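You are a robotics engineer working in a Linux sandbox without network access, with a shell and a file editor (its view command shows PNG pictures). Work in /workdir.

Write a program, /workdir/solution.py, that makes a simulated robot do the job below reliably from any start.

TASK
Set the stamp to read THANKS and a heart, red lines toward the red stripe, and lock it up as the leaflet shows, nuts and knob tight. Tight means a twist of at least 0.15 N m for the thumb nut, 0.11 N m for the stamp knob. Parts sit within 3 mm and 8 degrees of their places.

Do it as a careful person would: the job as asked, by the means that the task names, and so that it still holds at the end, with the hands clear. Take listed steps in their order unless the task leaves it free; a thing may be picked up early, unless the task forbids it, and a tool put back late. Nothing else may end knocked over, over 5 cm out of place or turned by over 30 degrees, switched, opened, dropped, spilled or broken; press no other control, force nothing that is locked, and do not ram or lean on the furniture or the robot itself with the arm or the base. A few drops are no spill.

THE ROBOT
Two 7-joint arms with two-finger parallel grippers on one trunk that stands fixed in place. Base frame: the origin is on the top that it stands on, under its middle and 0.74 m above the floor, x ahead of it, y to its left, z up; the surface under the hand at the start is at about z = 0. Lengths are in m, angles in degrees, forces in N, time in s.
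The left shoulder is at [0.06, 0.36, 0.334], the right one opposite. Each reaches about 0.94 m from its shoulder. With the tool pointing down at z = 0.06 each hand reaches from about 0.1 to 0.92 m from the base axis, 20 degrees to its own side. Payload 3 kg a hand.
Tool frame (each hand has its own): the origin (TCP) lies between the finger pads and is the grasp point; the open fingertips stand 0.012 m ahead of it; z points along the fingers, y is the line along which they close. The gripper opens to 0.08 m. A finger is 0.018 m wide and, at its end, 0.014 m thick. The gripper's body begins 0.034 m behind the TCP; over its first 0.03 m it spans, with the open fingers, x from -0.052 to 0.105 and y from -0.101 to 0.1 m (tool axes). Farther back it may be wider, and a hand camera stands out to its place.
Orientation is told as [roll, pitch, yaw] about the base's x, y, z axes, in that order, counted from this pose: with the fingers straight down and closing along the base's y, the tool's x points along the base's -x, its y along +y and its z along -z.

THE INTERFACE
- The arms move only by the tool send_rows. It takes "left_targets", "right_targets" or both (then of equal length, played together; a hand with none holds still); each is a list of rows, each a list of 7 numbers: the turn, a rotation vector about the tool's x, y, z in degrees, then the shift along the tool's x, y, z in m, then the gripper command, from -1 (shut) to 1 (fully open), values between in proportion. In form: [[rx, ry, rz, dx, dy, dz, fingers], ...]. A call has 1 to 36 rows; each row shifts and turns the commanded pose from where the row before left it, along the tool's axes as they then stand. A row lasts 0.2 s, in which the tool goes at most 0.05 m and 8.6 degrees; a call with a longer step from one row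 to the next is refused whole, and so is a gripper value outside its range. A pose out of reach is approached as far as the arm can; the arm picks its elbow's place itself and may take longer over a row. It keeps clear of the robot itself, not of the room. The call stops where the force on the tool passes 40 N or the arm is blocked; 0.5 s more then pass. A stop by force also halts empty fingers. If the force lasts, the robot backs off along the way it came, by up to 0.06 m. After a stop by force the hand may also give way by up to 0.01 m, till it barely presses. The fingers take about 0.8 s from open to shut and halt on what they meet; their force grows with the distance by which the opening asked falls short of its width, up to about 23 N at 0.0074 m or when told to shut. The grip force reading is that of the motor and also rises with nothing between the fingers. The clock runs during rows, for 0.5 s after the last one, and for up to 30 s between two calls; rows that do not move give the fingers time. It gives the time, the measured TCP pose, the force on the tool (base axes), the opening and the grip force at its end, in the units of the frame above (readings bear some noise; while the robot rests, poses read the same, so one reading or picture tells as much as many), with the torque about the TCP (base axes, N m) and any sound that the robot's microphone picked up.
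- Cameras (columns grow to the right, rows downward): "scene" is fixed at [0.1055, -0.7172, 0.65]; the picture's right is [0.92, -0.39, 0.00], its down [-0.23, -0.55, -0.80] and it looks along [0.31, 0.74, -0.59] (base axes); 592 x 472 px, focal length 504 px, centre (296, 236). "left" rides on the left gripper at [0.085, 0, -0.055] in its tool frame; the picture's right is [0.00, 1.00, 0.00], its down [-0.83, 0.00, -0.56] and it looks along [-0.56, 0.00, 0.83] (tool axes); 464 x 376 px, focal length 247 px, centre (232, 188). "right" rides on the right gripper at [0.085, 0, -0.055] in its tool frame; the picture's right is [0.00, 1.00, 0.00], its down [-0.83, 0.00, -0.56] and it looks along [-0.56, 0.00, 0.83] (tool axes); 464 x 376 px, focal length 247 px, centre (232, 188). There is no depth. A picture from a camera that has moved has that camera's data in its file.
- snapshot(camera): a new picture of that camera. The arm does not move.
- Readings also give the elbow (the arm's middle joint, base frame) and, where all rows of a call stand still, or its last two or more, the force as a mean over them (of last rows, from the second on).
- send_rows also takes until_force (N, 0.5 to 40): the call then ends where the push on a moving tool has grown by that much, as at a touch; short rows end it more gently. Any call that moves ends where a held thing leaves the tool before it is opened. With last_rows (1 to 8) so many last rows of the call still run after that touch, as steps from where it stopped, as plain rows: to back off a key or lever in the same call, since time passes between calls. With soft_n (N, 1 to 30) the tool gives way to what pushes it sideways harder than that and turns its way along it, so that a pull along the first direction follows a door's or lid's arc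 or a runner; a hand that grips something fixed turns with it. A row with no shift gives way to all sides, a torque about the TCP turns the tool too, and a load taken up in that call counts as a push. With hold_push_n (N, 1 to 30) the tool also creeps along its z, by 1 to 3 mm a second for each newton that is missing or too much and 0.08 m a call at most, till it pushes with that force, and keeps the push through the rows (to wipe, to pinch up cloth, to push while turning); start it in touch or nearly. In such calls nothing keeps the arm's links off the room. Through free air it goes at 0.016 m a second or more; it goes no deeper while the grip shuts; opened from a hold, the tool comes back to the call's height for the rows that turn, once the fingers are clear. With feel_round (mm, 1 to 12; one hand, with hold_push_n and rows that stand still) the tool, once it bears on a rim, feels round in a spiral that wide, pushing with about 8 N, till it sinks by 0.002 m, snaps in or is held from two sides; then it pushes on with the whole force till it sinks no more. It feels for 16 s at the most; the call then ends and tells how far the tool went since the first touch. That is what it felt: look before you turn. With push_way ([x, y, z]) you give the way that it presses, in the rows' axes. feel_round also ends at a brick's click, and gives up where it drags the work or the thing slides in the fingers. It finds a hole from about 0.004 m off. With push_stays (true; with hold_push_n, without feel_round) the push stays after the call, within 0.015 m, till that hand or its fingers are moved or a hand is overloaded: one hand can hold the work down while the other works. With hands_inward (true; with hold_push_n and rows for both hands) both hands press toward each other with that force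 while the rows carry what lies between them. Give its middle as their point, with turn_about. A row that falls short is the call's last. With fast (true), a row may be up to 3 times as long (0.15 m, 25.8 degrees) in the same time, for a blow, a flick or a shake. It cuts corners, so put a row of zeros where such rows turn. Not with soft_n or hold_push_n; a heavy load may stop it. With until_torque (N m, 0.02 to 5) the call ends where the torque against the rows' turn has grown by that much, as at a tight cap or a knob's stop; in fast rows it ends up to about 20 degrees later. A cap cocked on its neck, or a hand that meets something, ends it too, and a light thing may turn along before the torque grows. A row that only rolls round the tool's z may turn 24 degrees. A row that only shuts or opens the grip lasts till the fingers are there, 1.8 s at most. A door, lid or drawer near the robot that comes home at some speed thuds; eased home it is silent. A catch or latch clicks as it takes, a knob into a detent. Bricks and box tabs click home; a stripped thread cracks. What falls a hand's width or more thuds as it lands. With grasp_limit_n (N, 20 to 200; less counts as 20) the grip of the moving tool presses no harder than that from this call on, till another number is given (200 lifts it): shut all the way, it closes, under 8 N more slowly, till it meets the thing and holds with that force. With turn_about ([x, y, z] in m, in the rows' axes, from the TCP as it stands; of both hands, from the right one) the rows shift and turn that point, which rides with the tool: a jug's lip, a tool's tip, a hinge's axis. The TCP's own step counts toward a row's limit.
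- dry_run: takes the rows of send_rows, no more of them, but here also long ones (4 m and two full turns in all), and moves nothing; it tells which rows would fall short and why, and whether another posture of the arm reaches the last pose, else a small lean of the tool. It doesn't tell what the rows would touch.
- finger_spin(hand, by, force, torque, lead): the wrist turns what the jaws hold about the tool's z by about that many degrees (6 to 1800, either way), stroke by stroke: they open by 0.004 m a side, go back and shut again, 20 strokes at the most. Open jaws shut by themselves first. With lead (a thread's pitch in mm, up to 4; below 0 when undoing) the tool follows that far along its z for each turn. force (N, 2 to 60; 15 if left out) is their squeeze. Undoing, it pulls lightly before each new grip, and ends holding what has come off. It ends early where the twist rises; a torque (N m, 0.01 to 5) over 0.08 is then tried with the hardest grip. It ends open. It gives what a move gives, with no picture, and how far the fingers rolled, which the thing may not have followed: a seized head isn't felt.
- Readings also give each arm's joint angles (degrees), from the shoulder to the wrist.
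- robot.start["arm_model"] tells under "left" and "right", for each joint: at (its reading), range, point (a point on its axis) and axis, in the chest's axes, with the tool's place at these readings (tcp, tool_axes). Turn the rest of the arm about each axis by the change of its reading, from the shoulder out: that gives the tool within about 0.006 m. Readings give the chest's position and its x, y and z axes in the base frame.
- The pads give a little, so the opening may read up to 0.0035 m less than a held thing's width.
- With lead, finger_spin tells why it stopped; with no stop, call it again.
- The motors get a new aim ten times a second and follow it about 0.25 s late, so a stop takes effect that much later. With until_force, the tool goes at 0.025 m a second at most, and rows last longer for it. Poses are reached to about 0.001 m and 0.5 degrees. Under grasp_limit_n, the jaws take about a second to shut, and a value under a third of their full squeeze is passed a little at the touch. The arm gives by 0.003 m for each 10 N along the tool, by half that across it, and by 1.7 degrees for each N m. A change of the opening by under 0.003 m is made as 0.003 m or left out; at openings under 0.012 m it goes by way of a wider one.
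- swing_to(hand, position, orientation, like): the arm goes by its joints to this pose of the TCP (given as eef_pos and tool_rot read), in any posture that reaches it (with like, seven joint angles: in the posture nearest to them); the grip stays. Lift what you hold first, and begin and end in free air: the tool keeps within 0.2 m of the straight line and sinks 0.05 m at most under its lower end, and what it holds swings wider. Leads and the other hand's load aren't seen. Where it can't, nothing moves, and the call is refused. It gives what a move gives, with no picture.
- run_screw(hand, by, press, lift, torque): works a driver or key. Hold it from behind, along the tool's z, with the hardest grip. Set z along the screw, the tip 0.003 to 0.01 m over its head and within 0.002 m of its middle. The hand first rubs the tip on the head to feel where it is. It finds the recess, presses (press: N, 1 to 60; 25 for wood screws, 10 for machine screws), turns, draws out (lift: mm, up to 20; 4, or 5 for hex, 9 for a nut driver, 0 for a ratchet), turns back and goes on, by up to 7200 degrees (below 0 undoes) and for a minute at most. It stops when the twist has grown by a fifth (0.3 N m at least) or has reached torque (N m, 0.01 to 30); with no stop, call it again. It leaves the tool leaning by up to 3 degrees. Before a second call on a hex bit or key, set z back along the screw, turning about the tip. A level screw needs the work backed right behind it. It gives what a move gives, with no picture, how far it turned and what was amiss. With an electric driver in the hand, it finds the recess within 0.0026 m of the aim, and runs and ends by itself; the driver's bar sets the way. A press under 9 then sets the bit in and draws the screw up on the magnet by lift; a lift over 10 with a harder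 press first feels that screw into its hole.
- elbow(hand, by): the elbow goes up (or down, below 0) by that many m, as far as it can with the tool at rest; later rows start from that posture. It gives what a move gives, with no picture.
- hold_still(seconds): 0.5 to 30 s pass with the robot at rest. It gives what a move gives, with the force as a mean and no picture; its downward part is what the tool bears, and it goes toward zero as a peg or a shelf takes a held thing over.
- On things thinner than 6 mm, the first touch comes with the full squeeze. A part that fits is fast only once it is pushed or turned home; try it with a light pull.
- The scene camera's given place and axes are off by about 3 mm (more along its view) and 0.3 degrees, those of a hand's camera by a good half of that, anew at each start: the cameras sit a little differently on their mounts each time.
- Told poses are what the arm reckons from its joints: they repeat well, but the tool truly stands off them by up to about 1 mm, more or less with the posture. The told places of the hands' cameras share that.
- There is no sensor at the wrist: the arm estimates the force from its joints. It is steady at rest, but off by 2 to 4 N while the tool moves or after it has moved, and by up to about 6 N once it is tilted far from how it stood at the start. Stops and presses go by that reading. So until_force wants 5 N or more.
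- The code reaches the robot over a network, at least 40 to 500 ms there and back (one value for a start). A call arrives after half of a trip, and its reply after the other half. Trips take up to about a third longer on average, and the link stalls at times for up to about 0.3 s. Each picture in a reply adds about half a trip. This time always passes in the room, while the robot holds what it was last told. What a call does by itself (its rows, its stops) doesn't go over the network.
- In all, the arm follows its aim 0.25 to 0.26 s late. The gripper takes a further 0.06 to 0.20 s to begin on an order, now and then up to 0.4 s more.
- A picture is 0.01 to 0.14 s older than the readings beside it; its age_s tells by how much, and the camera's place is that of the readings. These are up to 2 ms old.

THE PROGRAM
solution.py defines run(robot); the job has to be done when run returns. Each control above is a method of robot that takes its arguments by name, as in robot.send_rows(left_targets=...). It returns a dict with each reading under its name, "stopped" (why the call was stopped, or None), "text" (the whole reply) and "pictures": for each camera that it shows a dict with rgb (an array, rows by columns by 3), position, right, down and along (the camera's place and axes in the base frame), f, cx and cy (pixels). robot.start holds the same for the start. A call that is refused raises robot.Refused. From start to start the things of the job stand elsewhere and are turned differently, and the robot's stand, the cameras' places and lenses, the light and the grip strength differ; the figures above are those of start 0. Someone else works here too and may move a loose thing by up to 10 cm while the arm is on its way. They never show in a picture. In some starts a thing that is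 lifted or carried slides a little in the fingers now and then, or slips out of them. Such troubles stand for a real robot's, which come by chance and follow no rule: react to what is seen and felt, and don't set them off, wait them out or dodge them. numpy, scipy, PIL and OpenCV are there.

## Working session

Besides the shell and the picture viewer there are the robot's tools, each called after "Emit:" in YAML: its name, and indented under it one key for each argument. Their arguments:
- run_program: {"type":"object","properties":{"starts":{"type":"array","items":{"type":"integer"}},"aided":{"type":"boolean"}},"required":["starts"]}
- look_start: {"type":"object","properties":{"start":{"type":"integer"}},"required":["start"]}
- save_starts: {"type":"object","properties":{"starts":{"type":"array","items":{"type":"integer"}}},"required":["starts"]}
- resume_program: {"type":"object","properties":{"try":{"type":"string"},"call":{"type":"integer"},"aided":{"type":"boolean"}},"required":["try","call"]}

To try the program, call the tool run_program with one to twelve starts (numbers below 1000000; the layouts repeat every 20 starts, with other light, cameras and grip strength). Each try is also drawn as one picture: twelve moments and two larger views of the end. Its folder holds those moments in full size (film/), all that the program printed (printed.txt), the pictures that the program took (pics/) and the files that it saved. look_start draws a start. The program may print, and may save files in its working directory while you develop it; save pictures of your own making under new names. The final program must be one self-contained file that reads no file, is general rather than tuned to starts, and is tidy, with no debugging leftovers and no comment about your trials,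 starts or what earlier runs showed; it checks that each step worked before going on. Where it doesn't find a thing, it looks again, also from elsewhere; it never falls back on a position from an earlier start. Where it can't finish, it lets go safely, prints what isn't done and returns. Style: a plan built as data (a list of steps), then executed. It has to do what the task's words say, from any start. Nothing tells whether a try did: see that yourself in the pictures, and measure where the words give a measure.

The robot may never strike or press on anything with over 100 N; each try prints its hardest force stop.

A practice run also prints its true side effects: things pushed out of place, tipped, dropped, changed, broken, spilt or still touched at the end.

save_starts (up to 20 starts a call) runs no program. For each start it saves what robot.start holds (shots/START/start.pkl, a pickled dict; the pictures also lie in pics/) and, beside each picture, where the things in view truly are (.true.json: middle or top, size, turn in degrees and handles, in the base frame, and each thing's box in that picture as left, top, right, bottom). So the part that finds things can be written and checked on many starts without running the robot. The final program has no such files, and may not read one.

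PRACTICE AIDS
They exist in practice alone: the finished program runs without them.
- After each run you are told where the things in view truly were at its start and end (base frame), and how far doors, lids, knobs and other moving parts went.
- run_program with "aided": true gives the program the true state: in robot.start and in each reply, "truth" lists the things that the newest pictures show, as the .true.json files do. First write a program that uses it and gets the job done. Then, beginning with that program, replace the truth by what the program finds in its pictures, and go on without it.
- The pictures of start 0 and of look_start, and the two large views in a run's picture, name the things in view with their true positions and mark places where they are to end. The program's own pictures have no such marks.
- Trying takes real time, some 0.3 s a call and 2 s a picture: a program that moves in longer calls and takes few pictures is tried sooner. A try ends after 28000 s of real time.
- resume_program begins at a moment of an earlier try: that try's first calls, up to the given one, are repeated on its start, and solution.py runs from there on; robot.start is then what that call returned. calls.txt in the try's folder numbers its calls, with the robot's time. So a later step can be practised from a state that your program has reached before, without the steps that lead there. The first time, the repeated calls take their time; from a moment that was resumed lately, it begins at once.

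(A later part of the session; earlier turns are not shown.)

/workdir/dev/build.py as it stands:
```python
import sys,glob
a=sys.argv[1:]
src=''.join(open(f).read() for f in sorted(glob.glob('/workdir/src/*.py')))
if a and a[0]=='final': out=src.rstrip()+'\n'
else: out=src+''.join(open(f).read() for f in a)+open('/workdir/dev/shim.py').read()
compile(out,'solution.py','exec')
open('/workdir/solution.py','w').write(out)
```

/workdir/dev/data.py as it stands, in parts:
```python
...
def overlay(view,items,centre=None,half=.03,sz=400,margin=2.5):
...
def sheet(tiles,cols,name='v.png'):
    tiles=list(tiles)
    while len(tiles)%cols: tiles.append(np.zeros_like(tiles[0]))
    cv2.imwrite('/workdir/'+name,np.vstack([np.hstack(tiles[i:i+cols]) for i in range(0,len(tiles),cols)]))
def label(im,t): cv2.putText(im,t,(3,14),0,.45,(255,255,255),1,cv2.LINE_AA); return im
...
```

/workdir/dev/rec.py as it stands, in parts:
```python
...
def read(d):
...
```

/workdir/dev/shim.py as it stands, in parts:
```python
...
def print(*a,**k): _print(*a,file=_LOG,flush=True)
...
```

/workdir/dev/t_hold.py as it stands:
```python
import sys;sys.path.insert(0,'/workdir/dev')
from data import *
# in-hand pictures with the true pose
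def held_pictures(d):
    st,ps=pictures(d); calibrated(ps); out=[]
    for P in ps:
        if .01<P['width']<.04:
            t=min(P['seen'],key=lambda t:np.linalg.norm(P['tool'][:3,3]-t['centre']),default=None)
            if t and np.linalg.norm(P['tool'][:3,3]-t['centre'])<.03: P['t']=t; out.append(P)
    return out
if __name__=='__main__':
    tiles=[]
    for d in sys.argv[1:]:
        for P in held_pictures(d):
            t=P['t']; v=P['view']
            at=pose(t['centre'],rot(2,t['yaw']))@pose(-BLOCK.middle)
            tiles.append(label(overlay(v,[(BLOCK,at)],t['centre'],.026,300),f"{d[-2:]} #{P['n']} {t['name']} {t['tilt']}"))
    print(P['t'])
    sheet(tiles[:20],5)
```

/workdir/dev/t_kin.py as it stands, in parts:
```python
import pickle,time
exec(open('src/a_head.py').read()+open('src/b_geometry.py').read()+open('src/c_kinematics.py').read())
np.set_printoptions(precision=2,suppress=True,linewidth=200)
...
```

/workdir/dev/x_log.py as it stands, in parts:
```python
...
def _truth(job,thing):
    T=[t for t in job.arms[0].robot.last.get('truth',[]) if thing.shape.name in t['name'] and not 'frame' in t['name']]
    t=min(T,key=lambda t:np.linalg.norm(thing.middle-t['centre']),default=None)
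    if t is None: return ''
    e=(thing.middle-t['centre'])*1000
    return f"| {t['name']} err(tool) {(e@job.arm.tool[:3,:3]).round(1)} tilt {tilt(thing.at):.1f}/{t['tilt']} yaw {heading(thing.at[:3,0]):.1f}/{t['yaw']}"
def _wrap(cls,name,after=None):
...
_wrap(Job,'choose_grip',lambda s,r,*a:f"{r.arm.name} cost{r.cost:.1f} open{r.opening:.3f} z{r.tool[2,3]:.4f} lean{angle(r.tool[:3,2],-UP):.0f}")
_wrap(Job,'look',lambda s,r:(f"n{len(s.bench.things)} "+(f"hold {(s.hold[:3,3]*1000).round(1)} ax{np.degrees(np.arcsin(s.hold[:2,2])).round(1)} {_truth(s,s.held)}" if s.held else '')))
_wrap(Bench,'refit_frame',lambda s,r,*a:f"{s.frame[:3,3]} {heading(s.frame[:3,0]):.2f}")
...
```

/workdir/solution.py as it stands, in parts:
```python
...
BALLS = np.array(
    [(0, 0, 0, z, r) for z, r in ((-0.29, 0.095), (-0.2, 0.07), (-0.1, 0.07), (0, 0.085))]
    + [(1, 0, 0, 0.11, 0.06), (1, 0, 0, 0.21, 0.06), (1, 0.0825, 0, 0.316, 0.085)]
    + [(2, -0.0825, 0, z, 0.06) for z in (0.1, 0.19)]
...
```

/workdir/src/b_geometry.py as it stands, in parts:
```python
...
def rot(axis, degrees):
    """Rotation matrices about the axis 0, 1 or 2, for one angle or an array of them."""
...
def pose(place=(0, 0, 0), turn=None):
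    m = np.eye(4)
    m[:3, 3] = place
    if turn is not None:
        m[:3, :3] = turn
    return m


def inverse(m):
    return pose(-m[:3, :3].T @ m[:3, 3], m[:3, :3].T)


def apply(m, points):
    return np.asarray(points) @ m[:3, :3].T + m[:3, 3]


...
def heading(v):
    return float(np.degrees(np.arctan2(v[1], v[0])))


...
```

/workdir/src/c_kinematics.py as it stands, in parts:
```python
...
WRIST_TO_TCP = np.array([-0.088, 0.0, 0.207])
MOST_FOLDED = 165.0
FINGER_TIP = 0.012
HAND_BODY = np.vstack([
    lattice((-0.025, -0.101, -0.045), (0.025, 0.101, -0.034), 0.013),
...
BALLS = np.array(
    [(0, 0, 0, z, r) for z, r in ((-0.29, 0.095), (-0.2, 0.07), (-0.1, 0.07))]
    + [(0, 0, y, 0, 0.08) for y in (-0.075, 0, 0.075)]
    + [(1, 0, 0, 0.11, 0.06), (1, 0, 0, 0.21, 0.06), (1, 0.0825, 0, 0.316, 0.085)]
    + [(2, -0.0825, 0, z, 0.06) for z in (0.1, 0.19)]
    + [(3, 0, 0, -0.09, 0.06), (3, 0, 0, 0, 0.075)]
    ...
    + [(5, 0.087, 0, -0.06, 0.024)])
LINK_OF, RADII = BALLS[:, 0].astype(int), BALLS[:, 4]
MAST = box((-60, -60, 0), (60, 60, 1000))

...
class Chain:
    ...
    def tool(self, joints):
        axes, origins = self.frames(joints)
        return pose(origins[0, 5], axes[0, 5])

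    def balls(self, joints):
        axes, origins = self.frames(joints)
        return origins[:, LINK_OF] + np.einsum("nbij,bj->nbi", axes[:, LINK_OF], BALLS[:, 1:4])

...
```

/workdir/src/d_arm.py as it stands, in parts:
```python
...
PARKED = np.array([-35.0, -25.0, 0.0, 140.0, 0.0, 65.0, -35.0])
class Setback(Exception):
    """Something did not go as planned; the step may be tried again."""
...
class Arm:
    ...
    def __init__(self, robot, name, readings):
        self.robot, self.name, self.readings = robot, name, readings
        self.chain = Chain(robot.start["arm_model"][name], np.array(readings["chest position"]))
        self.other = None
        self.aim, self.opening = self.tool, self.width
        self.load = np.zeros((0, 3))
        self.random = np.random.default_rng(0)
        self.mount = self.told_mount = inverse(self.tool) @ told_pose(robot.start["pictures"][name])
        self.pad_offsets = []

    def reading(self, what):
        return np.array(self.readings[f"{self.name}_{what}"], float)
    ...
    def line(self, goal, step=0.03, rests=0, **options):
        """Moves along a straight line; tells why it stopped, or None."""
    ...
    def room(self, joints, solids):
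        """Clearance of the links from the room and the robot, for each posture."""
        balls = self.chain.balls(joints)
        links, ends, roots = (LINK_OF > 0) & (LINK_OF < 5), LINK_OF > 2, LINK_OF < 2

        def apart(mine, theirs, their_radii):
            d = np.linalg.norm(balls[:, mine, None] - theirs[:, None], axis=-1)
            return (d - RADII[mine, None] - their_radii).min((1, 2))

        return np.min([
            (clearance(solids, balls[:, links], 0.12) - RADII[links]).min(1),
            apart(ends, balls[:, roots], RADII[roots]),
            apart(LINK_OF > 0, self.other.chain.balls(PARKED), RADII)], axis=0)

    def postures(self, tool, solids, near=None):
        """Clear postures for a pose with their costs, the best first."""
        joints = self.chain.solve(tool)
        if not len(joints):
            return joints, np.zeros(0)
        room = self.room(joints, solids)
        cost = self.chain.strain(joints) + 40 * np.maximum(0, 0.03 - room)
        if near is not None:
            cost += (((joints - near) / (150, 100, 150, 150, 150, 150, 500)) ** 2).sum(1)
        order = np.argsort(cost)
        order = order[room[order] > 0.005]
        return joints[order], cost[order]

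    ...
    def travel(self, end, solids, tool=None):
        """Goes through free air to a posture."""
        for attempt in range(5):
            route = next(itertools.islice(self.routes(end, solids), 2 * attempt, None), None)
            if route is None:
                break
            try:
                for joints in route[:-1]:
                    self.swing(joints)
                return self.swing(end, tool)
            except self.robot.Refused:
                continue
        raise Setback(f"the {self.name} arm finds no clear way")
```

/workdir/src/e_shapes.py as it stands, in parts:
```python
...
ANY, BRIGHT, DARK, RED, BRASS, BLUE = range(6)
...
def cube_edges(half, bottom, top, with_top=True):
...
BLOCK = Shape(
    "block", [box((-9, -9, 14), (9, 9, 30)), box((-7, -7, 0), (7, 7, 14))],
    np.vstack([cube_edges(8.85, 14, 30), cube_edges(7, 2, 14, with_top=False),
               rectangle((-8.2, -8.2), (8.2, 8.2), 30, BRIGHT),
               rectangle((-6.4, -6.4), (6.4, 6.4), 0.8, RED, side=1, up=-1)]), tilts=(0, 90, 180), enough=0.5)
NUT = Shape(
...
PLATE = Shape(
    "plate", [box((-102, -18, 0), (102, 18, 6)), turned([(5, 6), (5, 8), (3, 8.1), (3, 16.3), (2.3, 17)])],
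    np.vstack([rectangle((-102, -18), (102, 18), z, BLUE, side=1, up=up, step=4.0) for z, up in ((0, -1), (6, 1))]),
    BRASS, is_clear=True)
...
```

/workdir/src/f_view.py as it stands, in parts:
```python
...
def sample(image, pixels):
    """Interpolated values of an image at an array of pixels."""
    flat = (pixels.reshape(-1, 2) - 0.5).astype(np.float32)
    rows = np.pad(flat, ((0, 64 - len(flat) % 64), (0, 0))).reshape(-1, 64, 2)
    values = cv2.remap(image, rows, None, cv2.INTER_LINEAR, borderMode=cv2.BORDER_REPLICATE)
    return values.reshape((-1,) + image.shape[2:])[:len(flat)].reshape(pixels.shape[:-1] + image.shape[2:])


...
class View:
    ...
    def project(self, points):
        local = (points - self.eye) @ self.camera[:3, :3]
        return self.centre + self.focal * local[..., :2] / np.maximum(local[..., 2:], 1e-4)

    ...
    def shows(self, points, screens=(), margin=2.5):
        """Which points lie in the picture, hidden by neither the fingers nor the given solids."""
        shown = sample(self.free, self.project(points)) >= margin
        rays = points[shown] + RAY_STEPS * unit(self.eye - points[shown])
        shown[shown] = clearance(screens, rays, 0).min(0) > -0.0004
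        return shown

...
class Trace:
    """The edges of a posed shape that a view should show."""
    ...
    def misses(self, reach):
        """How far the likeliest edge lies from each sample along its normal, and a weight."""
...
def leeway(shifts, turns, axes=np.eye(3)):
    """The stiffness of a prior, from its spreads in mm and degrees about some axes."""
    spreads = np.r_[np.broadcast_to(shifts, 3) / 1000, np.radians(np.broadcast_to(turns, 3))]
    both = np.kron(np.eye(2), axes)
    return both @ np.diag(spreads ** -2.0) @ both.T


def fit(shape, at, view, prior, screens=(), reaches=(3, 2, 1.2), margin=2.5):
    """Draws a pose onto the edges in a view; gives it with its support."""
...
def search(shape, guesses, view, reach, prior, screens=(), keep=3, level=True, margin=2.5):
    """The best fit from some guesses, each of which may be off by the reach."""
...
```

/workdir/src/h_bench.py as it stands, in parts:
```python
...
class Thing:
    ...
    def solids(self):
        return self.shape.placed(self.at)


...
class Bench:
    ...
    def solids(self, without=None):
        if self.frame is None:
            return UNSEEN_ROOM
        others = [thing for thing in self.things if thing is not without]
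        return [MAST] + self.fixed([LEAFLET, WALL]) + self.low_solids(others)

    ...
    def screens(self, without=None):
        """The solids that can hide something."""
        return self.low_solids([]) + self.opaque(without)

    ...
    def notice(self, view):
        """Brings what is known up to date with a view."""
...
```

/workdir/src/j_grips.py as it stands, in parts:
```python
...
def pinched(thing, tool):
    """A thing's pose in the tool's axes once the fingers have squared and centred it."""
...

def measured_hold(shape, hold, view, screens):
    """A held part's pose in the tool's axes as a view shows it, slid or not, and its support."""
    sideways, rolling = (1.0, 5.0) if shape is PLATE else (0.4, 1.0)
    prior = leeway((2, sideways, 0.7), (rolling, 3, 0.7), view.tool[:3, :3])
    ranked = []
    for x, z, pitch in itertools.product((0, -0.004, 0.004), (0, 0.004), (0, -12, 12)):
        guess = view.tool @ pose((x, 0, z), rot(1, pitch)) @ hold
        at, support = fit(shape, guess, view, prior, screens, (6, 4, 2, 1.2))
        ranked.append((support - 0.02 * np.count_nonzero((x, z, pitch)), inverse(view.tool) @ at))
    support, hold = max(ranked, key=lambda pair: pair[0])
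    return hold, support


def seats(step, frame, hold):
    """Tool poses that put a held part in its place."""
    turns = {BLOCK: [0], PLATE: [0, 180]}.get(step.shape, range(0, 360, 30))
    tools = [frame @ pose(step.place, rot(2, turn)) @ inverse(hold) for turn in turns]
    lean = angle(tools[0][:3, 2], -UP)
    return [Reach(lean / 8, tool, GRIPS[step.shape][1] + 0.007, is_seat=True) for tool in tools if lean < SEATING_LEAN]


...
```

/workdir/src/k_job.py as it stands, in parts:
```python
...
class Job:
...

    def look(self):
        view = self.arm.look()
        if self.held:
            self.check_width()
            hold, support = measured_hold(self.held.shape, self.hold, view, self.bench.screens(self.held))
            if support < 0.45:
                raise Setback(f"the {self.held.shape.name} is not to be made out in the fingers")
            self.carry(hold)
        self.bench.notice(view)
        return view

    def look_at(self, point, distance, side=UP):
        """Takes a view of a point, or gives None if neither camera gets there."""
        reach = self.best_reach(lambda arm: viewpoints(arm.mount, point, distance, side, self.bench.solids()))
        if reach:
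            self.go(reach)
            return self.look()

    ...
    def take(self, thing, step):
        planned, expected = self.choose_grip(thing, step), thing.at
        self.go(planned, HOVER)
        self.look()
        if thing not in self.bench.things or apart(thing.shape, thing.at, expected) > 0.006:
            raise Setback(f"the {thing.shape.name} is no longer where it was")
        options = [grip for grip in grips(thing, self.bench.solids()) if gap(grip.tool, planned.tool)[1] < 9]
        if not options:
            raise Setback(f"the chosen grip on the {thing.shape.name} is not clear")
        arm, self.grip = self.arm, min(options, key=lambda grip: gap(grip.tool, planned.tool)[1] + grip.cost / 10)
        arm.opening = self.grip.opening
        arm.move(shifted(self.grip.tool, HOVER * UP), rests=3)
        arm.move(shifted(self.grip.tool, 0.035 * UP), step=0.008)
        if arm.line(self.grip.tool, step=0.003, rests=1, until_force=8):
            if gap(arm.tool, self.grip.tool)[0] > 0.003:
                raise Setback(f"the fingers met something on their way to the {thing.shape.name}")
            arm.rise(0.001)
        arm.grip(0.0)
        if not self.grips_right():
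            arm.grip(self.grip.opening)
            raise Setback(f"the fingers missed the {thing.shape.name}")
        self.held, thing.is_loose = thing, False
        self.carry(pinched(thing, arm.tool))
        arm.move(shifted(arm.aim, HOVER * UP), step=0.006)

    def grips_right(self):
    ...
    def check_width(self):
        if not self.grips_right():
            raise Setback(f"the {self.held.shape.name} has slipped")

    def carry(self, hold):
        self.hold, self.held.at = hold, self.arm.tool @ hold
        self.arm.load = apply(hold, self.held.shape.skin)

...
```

```bash
cd /workdir && python3 - <<'E'
p='src/c_kinematics.py'; s=open(p).read()
s=s.replace("""    [(0, 0, 0, z, r) for z, r in ((-0.29, 0.095), (-0.2, 0.07), (-0.1, 0.07))]
    + [(0, 0, y, 0, 0.08) for y in (-0.075, 0, 0.075)]
""","""    [(0, 0, 0, z, r) for z, r in ((-0.29, 0.095), (-0.2, 0.07), (-0.1, 0.07), (0, 0.085))]
""")
s=s.replace("MOST_FOLDED = 165.0\n","MOST_FOLDED = 165.0\nWRIST_FROM_SHOULDER = 0.274\n")
s=s.replace("LINK_OF, RADII = BALLS[:, 0].astype(int), BALLS[:, 4]\n","LINK_OF, RADII, WRIST_BALL = BALLS[:, 0].astype(int), BALLS[:, 4], 10\n")
open(p,'w').write(s)
p='src/d_arm.py'; s=open(p).read()
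s=s.replace("""            apart(LINK_OF > 0, self.other.chain.balls(PARKED), RADII)], axis=0)
""","""            apart(LINK_OF > 0, self.other.chain.balls(PARKED), RADII),
            np.linalg.norm(balls[:, WRIST_BALL] - self.other.chain.shoulder, axis=1) - WRIST_FROM_SHOULDER], axis=0)
""")
s=s.replace("""        self.pad_offsets = []

    def reading""","""        self.pad_offsets, self.dead_ends = [], []

    def reading""")
s=s.replace("""        if near is not None:
            cost +=""","""        for dead_end in self.dead_ends:
            cost += 3 * (np.abs(joints - dead_end).max(1) < 25)
        if near is not None:
            cost +=""")
s=s.replace("""        raise Setback(f"the {self.name} arm finds no clear way")""","""        self.dead_ends.append(end)
        raise Setback(f"the {self.name} arm finds no clear way")""")
open(p,'w').write(s)
p='src/f_view.py'; s=open(p).read()
s=s.replace('''        """Which points lie in the picture, hidden by neither the fingers nor the given solids."""
        shown = sample(self.free, self.project(points)) >= margin
''','''        """Which points lie in the picture, behind none of the solids and a margin off the fingers."""
        pixels = self.project(points)
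        shown = (sample(self.free, pixels) >= margin) & ((pixels > 2) & (pixels < 2 * self.centre - 2)).all(1)
''')
open(p,'w').write(s)
E
cat > dev/t_hold2.py <<'E'
import sys;sys.path.insert(0,'/workdir/dev')
from t_hold import *
tiles=[]
for d in sys.argv[1:]:
    for P in held_pictures(d):
        t=P['t']; v=P['view']
        if 'block' not in t['name']: continue
        q=round((t['yaw']-heading(v.tool[:3,0]))/90)
        hold=pose((0,0,.0287),np.diag([1,-1,-1.]))
        out=[]
        pr=leeway((3,.4,.05),(1,.05,.7),v.tool[:3,:3])
        for z,p in((0,0),(-.002,0),(.002,0),(.004,0),(0,-6),(0,6),(.004,-10),(-.004,10)):
            at,s=max((fit(BLOCK,v.tool@pose((x-z,0,z),rot(1,p))@hold,v,pr,(),(3,2,1.2),0) for x in(-.002,0,.002)),key=lambda r:r[1])
            h=inverse(v.tool)@at; out.append(f"{s:.2f}")
            if not z and not p: h0=h; at0=at
        at,s=fit(BLOCK,at0,v,leeway((3,.4,3),(1,8,.7),v.tool[:3,:3]),(),(2,1.2,1,1),0); h=inverse(v.tool)@at
        print(d[-2:],P['n'],' '.join(out),(h0[:3,3]*1000).round(1),'| free',f"{s:.2f}",(h[:3,3]*1000).round(1),f"{np.degrees(np.arcsin(h[0,2])):.1f}")
        tiles.append(label(overlay(v,[(BLOCK,at0)],apply(at0,BLOCK.middle),.02,375,0),f"{d[-2:]} #{P['n']}"))
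sheet(tiles[::2][:8],4)
E
OMP_NUM_THREADS=1 python3 dev/t_hold2.py runs/017_start0 runs/017_start16
```

```text
t0 40 0.70 0.60 0.71 0.56 0.48 0.54 0.42 0.26 [ 0.7  0.1 28.7] | free 0.70 [ 0.9  0.1 29.6] -2.2
t0 45 0.70 0.60 0.75 0.62 0.54 0.57 0.49 0.38 [ 1.3  0.1 28.7] | free 0.75 [ 1.   0.2 29.4] -1.6
t0 48 0.72 0.62 0.74 0.62 0.60 0.57 0.49 0.36 [ 1.   0.1 28.7] | free 0.74 [ 0.7  0.1 29.5] -1.4
t0 66 0.69 0.65 0.71 0.61 0.56 0.61 0.46 0.43 [-0.  -0.  28.7] | free 0.68 [-0.8 -0.  28.8] 1.4
t0 72 0.65 0.60 0.63 0.52 0.49 0.60 0.45 0.37 [-0.  -0.1 28.7] | free 0.66 [ 0.8 -0.1 29.4] -3.1
t0 75 0.69 0.61 0.65 0.60 0.55 0.63 0.43 0.42 [-0.  -0.1 28.7] | free 0.70 [ 0.5 -0.2 29.5] -2.4
16 40 0.69 0.57 0.69 0.43 0.48 0.45 0.44 0.26 [-2.3  0.  28.7] | free 0.70 [-3.7 -0.1 29.6] -0.1
16 46 0.60 0.57 0.65 0.39 0.42 0.45 0.39 0.19 [-2.5 -0.  28.7] | free 0.65 [-3.2 -0.1 29.7] -2.0
16 49 0.61 0.58 0.65 0.41 0.45 0.53 0.36 0.28 [-2.3 -0.  28.7] | free 0.65 [-2.8 -0.  29.5] -2.0
16 66 0.67 0.60 0.62 0.67 0.55 0.58 0.50 0.38 [-0.7 -0.1 28.7] | free 0.67 [-1.7 -0.2 30.6] -2.3
16 69 0.61 0.52 0.64 0.66 0.48 0.49 0.46 0.34 [-0.6 -0.  28.7] | free 0.64 [-1.2 -0.1 30.3] -2.5
16 72 0.63 0.54 0.66 0.63 0.48 0.51 0.46 0.33 [-0.1 -0.  28.7] | free 0.69 [-1.2 -0.1 30.3] -2.6
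16 89 0.59 0.52 0.57 0.60 0.47 0.46 0.40 0.33 [ 0.1 -0.2 28.7] | free 0.60 [-0.9 -0.2 30.5] -1.9
16 93 0.60 0.50 0.64 0.65 0.47 0.56 0.43 0.34 [-0.1 -0.2 28.7] | free 0.65 [-1.  -0.3 30.4] -1.9
16 96 0.63 0.56 0.70 0.69 0.53 0.52 0.51 0.33 [-0.2 -0.2 28.7] | free 0.63 [-0.8 -0.3 28.4] 1.6
16 117 0.68 0.67 0.67 0.61 0.57 0.59 0.41 0.43 [-1.7 -0.  28.7] | free 0.69 [-2.  -0.  28.7] 0.8
16 120 0.60 0.53 0.64 0.59 0.49 0.52 0.44 0.29 [-1.4 -0.  28.7] | free 0.66 [-1.5 -0.1 29.8] -1.9
16 123 0.63 0.61 0.64 0.52 0.49 0.53 0.45 0.41 [-1.5 -0.  28.7] | free 0.62 [-1.9 -0.  28.6] 1.2
```

View /workdir/v.png

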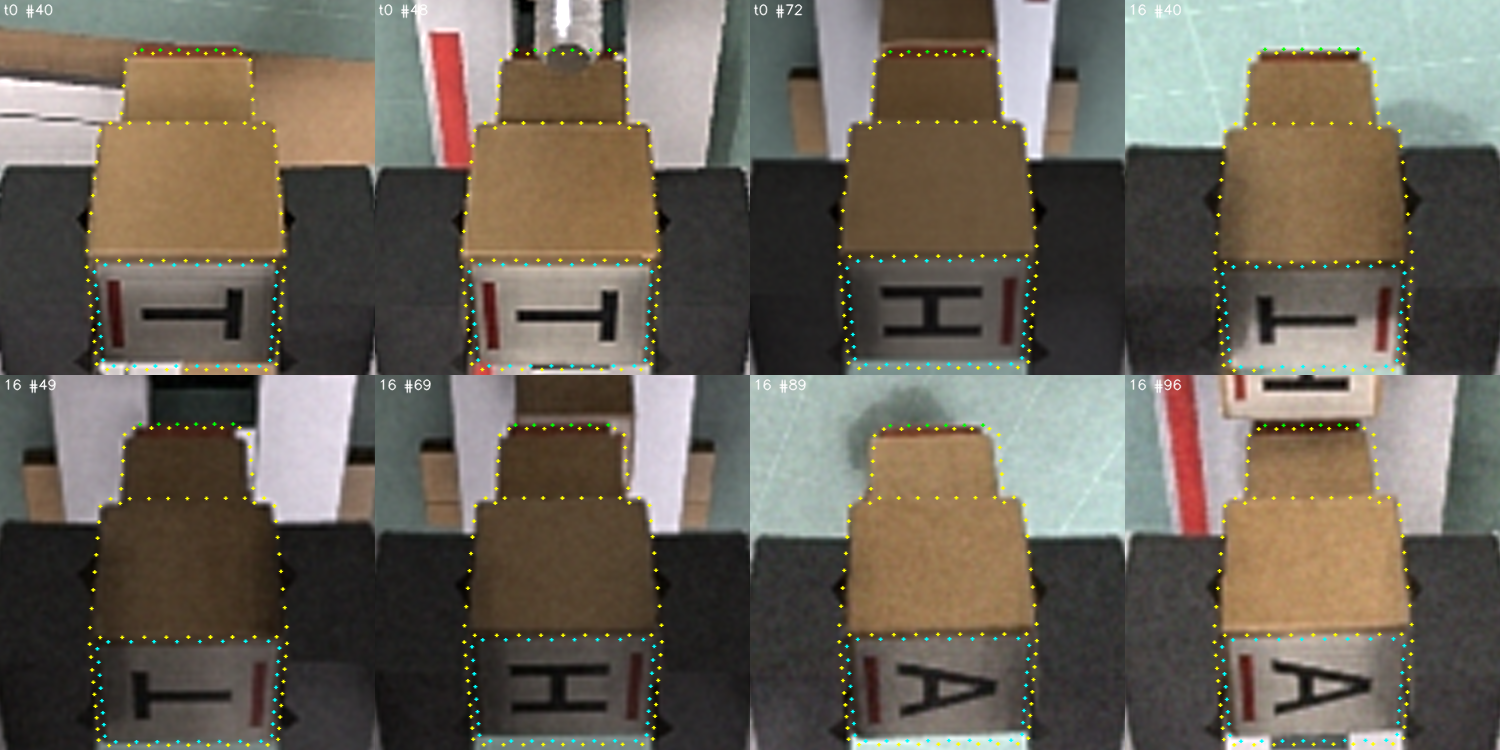

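```bash
cd /workdir && cat > dev/t_hold3.py <<'E'
import sys;sys.path.insert(0,'/workdir/dev')
from t_hold import *
from collections import defaultdict
R=defaultdict(list)
for d in sys.argv[1:]:
    for P in held_pictures(d):
        t=P['t']; v=P['view']
        if 'block' not in t['name']: continue
        hold=pose((0,0,.0287),np.diag([1,-1,-1.]))
        pr=leeway((3,.4,.05),(1,.05,.7),v.tool[:3,:3])
        at,s=max((fit(BLOCK,v.tool@pose((x,0,0))@hold,v,pr,(),(3,2,1.2),0) for x in(-.002,0,.002)),key=lambda r:r[1])
        tr=Trace(v,BLOCK,at,(),0); m,w=tr.misses(1.5); L=apply(inverse(at),tr.points)*1000
        mm=np.linalg.norm(tr.points-v.eye,axis=1)/v.focal*1000
        for p,a,b,c,k in zip(L,m,w,tr.cues,mm):
            z=round(p[2],1); lev=z in(.8,2,14,30)
            side=abs(abs(p[1])-max(abs(p[:2])))<1e-6 and (not lev or abs(p[1])>abs(p[0]))
            key=(c,z if lev else ('head' if z>14 else 'shank'),round(max(abs(p[:2])),2),'side' if side else '', '' if side and lev else 'near' if p[0]>0 else 'far')
            R[key].append((a*k,b))
for k,v in sorted(R.items(),key=str):
    v=np.array(v); print(k,len(v),'inward mm %.2f sd %.2f w %.2f'%(np.average(v[:,0],weights=v[:,1]+1e-9),np.sqrt(np.cov(v[:,0],aweights=v[:,1]+1e-9)),v[:,1].mean()))
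E
OMP_NUM_THREADS=1 python3 dev/t_hold3.py runs/017_start0 runs/017_start16 | sed 's/np.int64//g;s/np.float64//g'
```

```text
((0), 'head', (8.85), 'side', 'near') 288 inward mm 0.15 sd 0.24 w 0.74
((0), 'shank', (7.0), 'side', 'near') 216 inward mm 0.14 sd 0.37 w 0.57
((0), (14.0), (8.85), '', 'near') 162 inward mm 0.09 sd 0.26 w 0.60
((0), (2.0), (7.0), '', 'near') 126 inward mm -0.09 sd 0.52 w 0.83
((0), (30.0), (8.85), '', 'far') 162 inward mm 0.62 sd 0.50 w 0.87
((0), (30.0), (8.85), '', 'near') 162 inward mm 0.01 sd 0.35 w 0.90
((0), (30.0), (8.85), 'side', '') 324 inward mm 0.01 sd 0.41 w 0.45
((1), (30.0), (8.2), '', 'far') 144 inward mm -0.05 sd 0.58 w 0.16
((1), (30.0), (8.2), '', 'near') 144 inward mm 0.00 sd 0.23 w 0.80
((1), (30.0), (8.2), 'side', '') 288 inward mm 0.08 sd 0.38 w 0.46
((3), (0.8), (6.4), '', 'near') 108 inward mm -0.36 sd 0.41 w 0.79
```

```bash
cd /workdir && python3 - <<'E'
p='src/e_shapes.py'; s=open(p).read()
s=s.replace("cube_edges(8.85, 14, 30), cube_edges(7, 2, 14, with_top=False)","cube_edges(8.72, 14, 29.8), cube_edges(6.88, 2, 14, with_top=False)")
s=s.replace("(6.4, 6.4), 0.8, RED","(6.4, 6.4), 0.5, RED")
open(p,'w').write(s)
p='src/j_grips.py'; s=open(p).read()
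a=s.index("def measured_hold"); b=s.index("def seats")
s=s[:a]+'''def measured_hold(shape, hold, view, screens, is_lifted):
    """A held part's pose in the tool's axes as a view shows it, slid or not, and its support.

    Till it is lifted, the part is at the height where it rested; after that it mostly slides down.
    """
    sideways, rolling = (1.0, 5.0) if shape is PLATE else (0.4, 1.0)
    along, down = (0.2, 0.3) if is_lifted else (2.0, 0.1)
    prior = leeway((along, sideways, down), (rolling, 0.4, 0.7), view.tool[:3, :3])
    loose = leeway((1, sideways, 1), (rolling, 3, 0.7), view.tool[:3, :3])

    def tried(x, z, pitch, prior):
        guess = view.tool @ pose((x, 0, z), rot(1, pitch)) @ hold
        at, support = fit(shape, guess, view, prior, screens, (4, 2.5, 1.2), margin=0)
        return inverse(view.tool) @ at, support

    firm = max((tried(x, 0, 0, prior) for x in ([0] if is_lifted else [0, -0.002, 0.002])), key=lambda pair: pair[1])
    slides = itertools.product((0, -0.003, 0.003), (0, 0.003, 0.006), (0, -10, 10))
    slid = max((tried(*slide, loose) for slide in slides), key=lambda pair: pair[1])
    return slid if slid[1] > firm[1] + 0.09 else firm


'''+s[b:]
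open(p,'w').write(s)
p='src/k_job.py'; s=open(p).read()
a=s.index("    def look(self):"); b=s.index("    def look_at")
s=s[:a]+'''    def look(self):
        view = self.look_at_hold() if self.held else self.arm.look()
        self.bench.notice(view)
        return view

    def look_at_hold(self, is_lifted=True):
        view = self.arm.look()
        self.check_width()
        hold, support = measured_hold(self.held.shape, self.hold, view, self.bench.screens(self.held), is_lifted)
        if support < 0.4:
            raise Setback(f"the {self.held.shape.name} is not to be made out in the fingers")
        self.carry(hold)
        return view

'''+s[b:]
s=s.replace("""        self.carry(pinched(thing, arm.tool))
""","""        self.carry(pinched(thing, arm.tool))
        self.look_at_hold(is_lifted=False)
""")
open(p,'w').write(s)
p='dev/x_log.py'; s=open(p).read()
s=s.replace("""_wrap(Job,'look',lambda s,r:(f"n{len(s.bench.things)} "+(f"hold {(s.hold[:3,3]*1000).round(1)} ax{np.degrees(np.arcsin(s.hold[:2,2])).round(1)} {_truth(s,s.held)}" if s.held else '')))""",
"""_wrap(Job,'look',lambda s,r:f"n{len(s.bench.things)}")
_wrap(Job,'look_at_hold',lambda s,r:f"{(s.hold[:3,3]*1000).round(1)} ax{np.degrees(np.arcsin(s.hold[:2,2])).round(1)} {_truth(s,s.held)}")""")
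open(p,'w').write(s)
E
python3 dev/build.py dev/x_log.py
```

```text
(no output)
```

Emit:
run_program:
  starts: [16,0,4,7]
  aided: true

```text
start 16: the program ran to its end; ended at 1137 s after 400 calls; force stops 0; side effects: none; picture: runs/018_start16/film.png
truly, at the start (base frame, m): letter k block middle [0.227, 0.279, 0.021], turned -120.0 degrees; heart block middle [0.442, 0.404, 0.015], turned -107.0 degrees; letter a block middle [0.33, 0.118, 0.021], turned 111.0 degrees; letter s block middle [0.269, 0.329, 0.021], turned -84.0 degrees; letter t block middle [0.394, 0.17, 0.021], turned -9.0 degrees; letter n block middle [0.316, 0.176, 0.021], turned 147.0 degrees; letter h block middle [0.248, 0.222, 0.021], turned -45.0 degrees; locking plate middle [0.409, -0.29, 0.014], turned -70.0 degrees; thumb nut middle [0.514, -0.28, 0.013], turned 157.0 degrees; thumb nut middle [0.353, -0.079, 0.013], turned 168.0 degrees; stamp knob middle [0.328, -0.305, 0.028], turned -90.0 degrees; stamp leaflet middle [0.643, 0.01, 0.133], turned -90.0 degrees; letter e block middle [0.458, 0.191, 0.021], turned -90.0 degrees; letter r block middle [0.318, 0.315, 0.021], turned 0.0 degrees; stamp frame middle [0.403, 0.01, 0.029], turned -90.0 degrees; stamp parts board middle [0.373, 0.01, 0.008], turned -90.0 degrees
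truly, at the end (base frame, m): letter k block middle [0.404, -0.011, 0.021], turned -91.0 degrees; heart block middle [0.403, -0.053, 0.021], turned -90.0 degrees; letter a block middle [0.404, 0.031, 0.021], turned -90.0 degrees; letter s block middle [0.403, -0.032, 0.021], turned -90.0 degrees; letter t block middle [0.404, 0.073, 0.021], turned -91.0 degrees; letter n block middle [0.404, 0.01, 0.021], turned -90.0 degrees; letter h block middle [0.404, 0.053, 0.021], turned -90.0 degrees; locking plate middle [0.404, 0.011, 0.044], turned -90.0 degrees; thumb nut middle [0.403, -0.078, 0.049], turned 134.0 degrees; thumb nut middle [0.404, 0.098, 0.049], turned 62.0 degrees; stamp knob middle [0.404, 0.011, 0.066], turned -105.0 degrees; teal stitched napkin middle [0.336, 0.602, 0.001], its own corners [[0.468, 0.48, 0.001], [0.459, 0.724, 0.002], [0.213, 0.718, 0.001], [0.221, 0.474, 0.003]], 100% lying open; letter r block middle [0.318, 0.315, 0.021], turned 0.0 degrees

start 0: the program ran to its end; ended at 596 s after 348 calls; force stops 0; side effects: none; picture: runs/018_start0/film.png
truly, at the start (base frame, m): letter k block middle [0.409, 0.352, 0.021], turned -124.0 degrees; heart block middle [0.293, 0.149, 0.021], turned 91.0 degrees; letter a block middle [0.244, 0.28, 0.021], turned -72.0 degrees; letter s block middle [0.287, 0.031, 0.021], turned 21.0 degrees; letter t block middle [0.491, 0.211, 0.021], turned 7.0 degrees; letter n block middle [0.322, 0.367, 0.021], turned -148.0 degrees; letter h block middle [0.393, 0.267, 0.021], turned 133.0 degrees; locking plate middle [0.422, -0.222, 0.021], turned -117.0 degrees; thumb nut middle [0.353, -0.09, 0.013], turned 102.0 degrees; thumb nut middle [0.501, -0.27, 0.013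], turned 41.0 degrees; stamp knob middle [0.327, -0.352, 0.021], turned -38.0 degrees; stamp leaflet middle [0.643, 0.01, 0.133], turned -90.0 degrees; letter r block middle [0.318, 0.315, 0.021], turned 0.0 degrees; letter e block middle [0.458, 0.191, 0.021], turned -90.0 degrees; stamp frame middle [0.403, 0.01, 0.029], turned -90.0 degrees; stamp parts board middle [0.373, 0.01, 0.008], turned -90.0 degrees
truly, at the end (base frame, m): letter k block middle [0.409, 0.352, 0.021], turned -124.0 degrees; heart block middle [0.293, 0.149, 0.021], turned 91.0 degrees; letter a block middle [0.402, 0.03, 0.021], turned -90.0 degrees; letter s block middle [0.287, 0.031, 0.021], turned 21.0 degrees; letter t block middle [0.402, 0.072, 0.021], turned -90.0 degrees; letter n block middle [0.372, 0.239, 0.015], turned -90.0 degrees; letter h block middle [0.402, 0.051, 0.021], turned -90.0 degrees; locking plate middle [0.422, -0.222, 0.021], turned -117.0 degrees; thumb nut middle [0.353, -0.09, 0.013], turned 102.0 degrees; thumb nut middle [0.501, -0.27, 0.013], turned 41.0 degrees; stamp knob middle [0.327, -0.352, 0.021], turned -38.0 degrees; teal stitched napkin middle [0.336, 0.602, 0.001], its own corners [[0.468, 0.48, 0.001], [0.459, 0.724, 0.002], [0.213, 0.718, 0.001], [0.221, 0.474, 0.003]], 100% lying open; letter r block middle [0.318, 0.315, 0.021], turned 0.0 degrees

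start 4: the program ran to its end; ended at 1108 s after 359 calls; force stops 0; side effects: none; picture: runs/018_start4/film.png
truly, at the start (base frame, m): letter k block middle [0.412, 0.338, 0.021], turned -75.0 degrees; heart block middle [0.212, 0.219, 0.021], turned -142.0 degrees; letter a block middle [0.289, 0.339, 0.021], turned -38.0 degrees; letter s block middle [0.294, 0.083, 0.021], turned 24.0 degrees; letter t block middle [0.461, -0.028, 0.021], turned -152.0 degrees; letter n block middle [0.198, 0.035, 0.021], turned -98.0 degrees; letter h block middle [0.172, -0.025, 0.021], turned 80.0 degrees; locking plate middle [0.428, -0.338, 0.022], turned 34.0 degrees; thumb nut middle [0.278, -0.225, 0.013], turned -90.0 degrees; thumb nut middle [0.298, -0.294, 0.013], turned -12.0 degrees; stamp knob middle [0.278, -0.355, 0.028], turned -90.0 degrees; stamp leaflet middle [0.593, -0.04, 0.133], turned -90.0 degrees; letter e block middle [0.408, 0.141, 0.021], turned -90.0 degrees; letter r block middle [0.268, 0.265, 0.021], turned 0.0 degrees; stamp frame middle [0.353, -0.04, 0.029], turned -90.0 degrees
truly, at the end (base frame, m): letter k block middle [0.352, -0.06, 0.021], turned -89.0 degrees; heart block middle [0.352, -0.102, 0.021], turned -90.0 degrees; letter a block middle [0.352, -0.018, 0.021], turned -90.0 degrees; letter s block middle [0.352, -0.081, 0.021], turned -90.0 degrees; letter t block middle [0.352, 0.024, 0.021], turned -90.0 degrees; letter n block middle [0.352, -0.039, 0.021], turned -90.0 degrees; letter h block middle [0.352, 0.003, 0.021], turned -90.0 degrees; locking plate middle [0.352, -0.039, 0.044], turned 90.0 degrees; thumb nut middle [0.353, 0.049, 0.049], turned -112.0 degrees; thumb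 nut middle [0.352, -0.127, 0.049], turned -35.0 degrees; stamp knob middle [0.352, -0.039, 0.066], turned -178.0 degrees; teal stitched napkin middle [0.286, 0.552, 0.001], its own corners [[0.418, 0.43, 0.001], [0.409, 0.674, 0.002], [0.163, 0.668, 0.001], [0.171, 0.424, 0.003]], 100% lying open

start 7: the program ran to its end; ended at 428 s after 252 calls; force stops 0; side effects: none; picture: runs/018_start7/film.png
truly, at the start (base frame, m): letter k block middle [0.357, 0.338, 0.021], turned 106.0 degrees; heart block middle [0.314, 0.279, 0.021], turned 158.0 degrees; letter a block middle [0.269, 0.124, 0.021], turned -133.0 degrees; letter s block middle [0.192, -0.043, 0.021], turned -6.0 degrees; letter t block middle [0.446, 0.152, 0.021], turned 157.0 degrees; letter n block middle [0.244, 0.082, 0.021], turned -66.0 degrees; letter h block middle [0.303, -0.016, 0.021], turned 69.0 degrees; locking plate middle [0.398, -0.235, 0.024], turned -90.0 degrees; thumb nut middle [0.35, -0.355, 0.013], turned 136.0 degrees; thumb nut middle [0.307, -0.32, 0.013], turned -86.0 degrees; stamp knob middle [0.341, -0.237, 0.021], turned -87.0 degrees; stamp leaflet middle [0.593, 0.01, 0.133], turned -90.0 degrees; letter e block middle [0.408, 0.191, 0.021], turned -90.0 degrees; stamp frame middle [0.353, 0.01, 0.029], turned -90.0 degrees; stamp parts board middle [0.323, 0.01, 0.008], turned -90.0 degrees; letter r block middle [0.268, 0.315, 0.021], turned 0.0 degrees
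truly, at the end (base frame, m): letter k block middle [0.357, 0.338, 0.021], turned 106.0 degrees; heart block middle [0.314, 0.279, 0.021], turned 158.0 degrees; letter a block middle [0.269, 0.124, 0.021], turned -133.0 degrees; letter s block middle [0.192, -0.043, 0.021], turned -6.0 degrees; letter t block middle [0.423, 0.28, 0.015], turned -180.0 degrees; letter n block middle [0.244, 0.082, 0.021], turned -66.0 degrees; letter h block middle [0.303, -0.016, 0.021], turned 69.0 degrees; locking plate middle [0.398, -0.235, 0.024], turned -90.0 degrees; thumb nut middle [0.35, -0.355, 0.013], turned 136.0 degrees; thumb nut middle [0.307, -0.32, 0.013], turned -86.0 degrees; stamp knob middle [0.341, -0.237, 0.021], turned -87.0 degrees; teal stitched napkin middle [0.286, 0.602, 0.001], its own corners [[0.418, 0.48, 0.001], [0.409, 0.724, 0.002], [0.163, 0.718, 0.001], [0.171, 0.474, 0.003]], 100% lying open
```

```bash
cd /workdir && cp -r src /tmp/src_018 && cat > dev/dig.py <<'E'
import sys,re
# digest: one line per event that is out of the ordinary
for d in sys.argv[1:]:
    print('==',d); L=open(d+'/log.txt').read().split('\n'); t=0;n=0; cur=''; line=''
    for l in L:
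        m=re.match(r'  #(\d+) \S+ \S+ t(\d+)',l)
        if m: n,t=m.groups()
        if 'REFUSED' in l: line+=' REF'
        elif l.startswith('> do'): line=f'#{n} t{t} '+l[5:].replace('set the ','').replace('tighten the ','')[:12]+':'
        elif l.startswith('< choose'): m=re.search(r'(left|right) .*lean(\d+)',l); line+=f' {m[1][0].upper()}{m[2]}'
        elif 'feel_round' in l: line+=' feel'
        elif 'finger_spin' in l: line+=' spin'
        elif l.startswith(('> set_down','> put_back')): line+=' '+l.split()[1]
        elif l.startswith('  hold support'):
            m=re.match(r'  hold support (\S+) moved \[(.*)\] (\S+)deg',l); v=[float(x) for x in m[2].split()]
            if max(map(abs,v))>1.5 or float(m[3])>3 or float(m[1])<.5: line+=f' [#{n} s{m[1]} {v[0]:.0f},{v[1]:.0f},{v[2]:.0f} {float(m[3]):.0f}d]'
        elif l.startswith('done'): print(line); line=''
        elif l.startswith(('set the','lay the','tighten the')): line+=f' !#{n} '+l.split(': ',1)[1][:48]
        elif l.startswith(('stopped','Traceback','real time')) or 'Error' in l: print(line[:900],l[:100]); line=''
E
python3 dev/dig.py runs/018_start*
```

```text
== runs/018_start0
#29 t57 T block: L0
#54 t97 H block: R0 feel
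#82 t148 A block: R10
#105 t188 N block: R0 !#115 the fingers missed the block R20 set_down R0 set_down !#169 the right hand did not arrive: stopped in row 7  R0 set_down R0 set_down R0 set_down R0 set_down R0 set_down R0 set_down R0 set_down R0 set_down R0 set_down stopped: it failed too often
 real time 787.2465534210205 cpu 113.036032209
== runs/018_start16
#29 t68 T block: R0 [#38 s0.76 -2,0,0 0d] feel
#56 t114 H block: R0 [#65 s0.66 -3,-0,-0 0d] feel
#81 t155 A block: R0 feel
#106 t196 N block: R0 feel
#134 t243 K block: R10 [#143 s0.81 -2,-0,0 0d] set_down R0 feel
#177 t318 S block: R10 [#186 s0.67 -2,-0,-0 0d] set_down R0 [#206 s0.69 -2,0,-0 0d] feel
#221 t392 heart block: L0
#247 t441 lay the plat: L0 [#256 s0.91 -2,0,0 0d] feel
#271 t483 left thumb n: L0 !#288 the frame is not to be seen in its place !#296 the frame is not to be seen in its place set_down R0 feel spin spin spin
#337 t736 right thumb : R0 feel spin spin spin
#368 t935 knob: L0 feel spin spin spin
 real time 1655.285828113556 cpu 109.915266995
== runs/018_start4
#32 t71 T block: L20 set_down L0
#74 t143 H block: L0
#97 t187 A block: R10 set_down R0 feel
#144 t277 N block: R0 feel
#168 t314 K block: R0 feel
#192 t356 S block: R0 feel
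#216 t397 heart block: R0 feel
#240 t438 lay the plat: R10 feel
#269 t482 left thumb n: L0 feel spin spin spin
#299 t682 right thumb : L0 feel spin spin spin
#327 t884 knob: L10 [#342 s0.78 -2,-0,-0 4d] feel spin spin spin
 real time 1619.9784934520721 cpu 99.220120342
== runs/018_start7
#29 t58 T block: R0 !#33 the block is no longer where it was L0 set_down L0 set_down L0 set_down L0 set_down L0 set_down L0 set_down L0 set_down L0 set_down L0 set_down L0 set_down L0 set_down stopped: it failed too often
 real time 589.6302871704102 cpu 115.004474977
```

```bash
cd /workdir && awk '/> do set the N block/{f=1} f' runs/018_start0/log.txt | sed 's/ F\[[^]]*\]//; s/ J\[[^]]*\]//' | cut -c1-190 | head -86 | grep -v '^< look cpu'
```

```text
> do set the N block
  #107 swing_to r t192 [0.3612,0.3447,0.0951] [0.3,24.0,-30.0] w0.0801 dJ3  
  #108 snapshot right
< find cpu2.0 N@[0.322,0.366,0.021]t0| letter n block err(tool) [-0.5 -0.3 -0.2] tilt 0.0/0 yaw -147.7/-148.0
> take block set the N block
< choose_grip cpu0.3 right cost3.1 open0.032 z0.0350 lean0
  #109 swing_to r t197 [0.3215,0.3661,0.0845] [-0.1,-0.1,32.4] w0.0801 dJ4  
  #110 snapshot right
  #111 send_rows r t200 [0.3207,0.3665,0.0849] [0.0,-0.1,33.1] w0.0315  
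  #112 send_rows r t201 [0.3211,0.3668,0.07] [0.0,-0.1,33.1] w0.0315  
  #113 send_rows r t205 [0.3209,0.3663,0.0351] [0.0,-0.1,33.1] w0.0315 {'until_force': 8} 
  #114 send_rows r t206 [0.321,0.3663,0.0352] [0.0,-0.1,33.1] w0.0  
  #115 send_rows r t207 [0.321,0.3663,0.0351] [0.0,-0.1,33.1] w0.0318  
set the N block: the fingers missed the block
> recover
  #116 send_rows r t209 [0.3209,0.3667,0.0821] [0.0,-0.1,33.1] w0.0318  
  #117 send_rows r t210 [0.3208,0.3667,0.0818] [0.0,-0.1,33.1] w0.0798  
  #118 swing_to r t213 [0.3596,0.3447,0.0955] [0.1,24.2,-30.1] w0.0798 dJ2  
  #119 snapshot right
  #120 swing_to r t216 [0.3562,0.348,0.195] [0.2,23.8,-30.1] w0.0798 dJ1  
  #121 snapshot right
  #122 swing_to r t222 [0.3781,-0.1239,0.2784] [2.6,12.9,-7.4] w0.0798 dJ1  
  #123 swing_to r t225 [0.3971,-0.5966,0.3601] [-0.2,0.0,0.1] w0.0798 dJ1  
  #124 swing_to l t227 [0.3809,0.4627,0.2804] [0.8,-3.1,-26.7] w0.0801 dJ0  
  #125 swing_to l t230 [0.2778,0.3415,0.1016] [-0.1,4.2,30.1] w0.0801 dJ1  
  #126 snapshot left
  #127 swing_to l t235 [0.3798,0.4623,0.2802] [0.8,-3.3,-26.7] w0.0801 dJ1  
  #128 swing_to l t237 [0.3976,0.5964,0.36] [-0.1,0.0,-0.3] w0.0801 dJ1  
  #129 swing_to r t239 [0.3502,-0.1414,0.2247] [2.2,13.0,-7.1] w0.0798 dJ1  
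  #130 swing_to r t242 [0.3003,0.3119,0.0896] [-0.1,23.9,-30.1] w0.0798 dJ0  
  #131 snapshot right
< find cpu7.0 block@[0.261,0.333,0.015]t90| letter n block err(tool) [-0.4 -0.  -0.2] tilt 90.0/90 yaw -91.4/-150.0
> take block set the N block
< choose_grip cpu1.8 right cost9.9 open0.032 z0.0220 lean20
  #132 swing_to r t246 [0.2884,0.3159,0.1002] [2.1,21.0,-8.6] w0.0798 dJ2  
  #133 swing_to r t248 [0.2751,0.3201,0.0957] [2.4,19.4,9.0] w0.0798 dJ3  
  #134 swing_to r t249 [0.263,0.3228,0.0912] [1.9,19.2,22.6] w0.0798 dJ4  
  #135 swing_to r t250 [0.2492,0.3257,0.0719] [0.1,20.0,30.9] w0.0798 dJ13  
  #136 snapshot right
  #137 send_rows r t253 [0.2479,0.3264,0.0722] [0.0,19.9,30.0] w0.0318  
  #138 send_rows r t254 [0.2479,0.3261,0.0575] [0.1,19.9,30.0] w0.0318  
  #139 send_rows r t258 [0.248,0.3262,0.0224] [0.0,19.9,30.0] w0.0318 {'until_force': 8} 
  #140 send_rows r t259 [0.2481,0.3261,0.0224] [0.0,19.9,30.0] w0.0175  
  #141 snapshot right
  hold support 0.77 moved [-1.2  0.1  0. ] 0.3deg
< look_at_hold cpu0.2 [-30.9   0.1  -2.9] ax[70.  -0.2] | letter n block err(tool) [-0.1 -0.3  0.4] tilt 90.1/90 yaw -35.6/138.0
  #142 send_rows r t262 [0.2485,0.3263,0.0723] [0.0,19.9,30.0] w0.0175  
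  #143 snapshot right
  hold support 0.76 moved [-0.   0.1  0. ] 0.3deg
< look_at_hold cpu0.2 [-30.9   0.2  -2.9] ax[69.9 -0.4] | letter n block err(tool) [-0.6 -0.3  0.4] tilt 90.2/90 yaw -37.6/138.0
> set_down 
  #144 swing_to r t266 [0.31,0.2754,0.0727] [0.2,17.7,60.6] w0.0175 dJ2  
  #145 swing_to r t268 [0.3712,0.2242,0.0741] [0.0,20.2,90.1] w0.0175 dJ1  
  #146 snapshot right
  hold support 0.66 moved [-0.   0.1  0. ] 0.1deg
< look_at_hold cpu0.2 [-31.    0.3  -2.8] ax[69.9 -0.5] | letter n block err(tool) [-0.5 -0.   0.8] tilt 89.9/90 yaw -19.0/-148.0
  #147 send_rows r t269 [0.372,0.2237,0.074] [0.0,20.1,90.0] w0.0175  
  #148 send_rows r t271 [0.3713,0.2243,0.0319] [0.0,20.1,90.0] w0.0175 {'until_force': 10} 
  #149 send_rows r t274 [0.3713,0.2241,0.0235] [0.0,20.1,90.0] w0.0175 {'until_force': 5} 
  #150 send_rows r t275 [0.3713,0.2241,0.0235] [0.0,20.1,90.0] w0.0315  
  #151 send_rows r t277 [0.3711,0.2238,0.0844] [0.0,20.1,90.0] w0.0315  
  #152 send_rows r t279 [0.3711,0.2238,0.0843] [0.0,20.1,90.0] w0.0801  
  #153 swing_to r t281 [0.3703,0.2257,0.1012] [0.0,-16.2,90.2] w0.0801 dJ1  
  #154 snapshot right
  #155 swing_to r t285 [0.4082,0.2168,0.089] [0.0,23.8,-30.1] w0.0801 dJ0  
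  #156 snapshot right
< find cpu2.1 N@[0.371,0.239,0.015]t90| letter n block err(tool) [ 0.1 -0.4  0. ] tilt 90.0/90 yaw -28.1/-88.0
> take block set the N block
< choose_grip cpu0.8 right cost0.6 open0.044 z0.0200 lean0
  #157 swing_to r t289 [0.3715,0.2387,0.0704] [0.2,0.0,1.8] w0.0801 dJ0  
  #158 snapshot right
  #159 send_rows r t292 [0.3701,0.2393,0.0702] [0.2,0.0,1.2] w0.0441  
  #160 send_rows r t293 [0.3699,0.2386,0.0547] [0.1,0.0,1.3] w0.0441  
  #161 send_rows r t296 [0.3705,0.2388,0.0203] [0.2,0.0,1.2] w0.0441 {'until_force': 8} 
```

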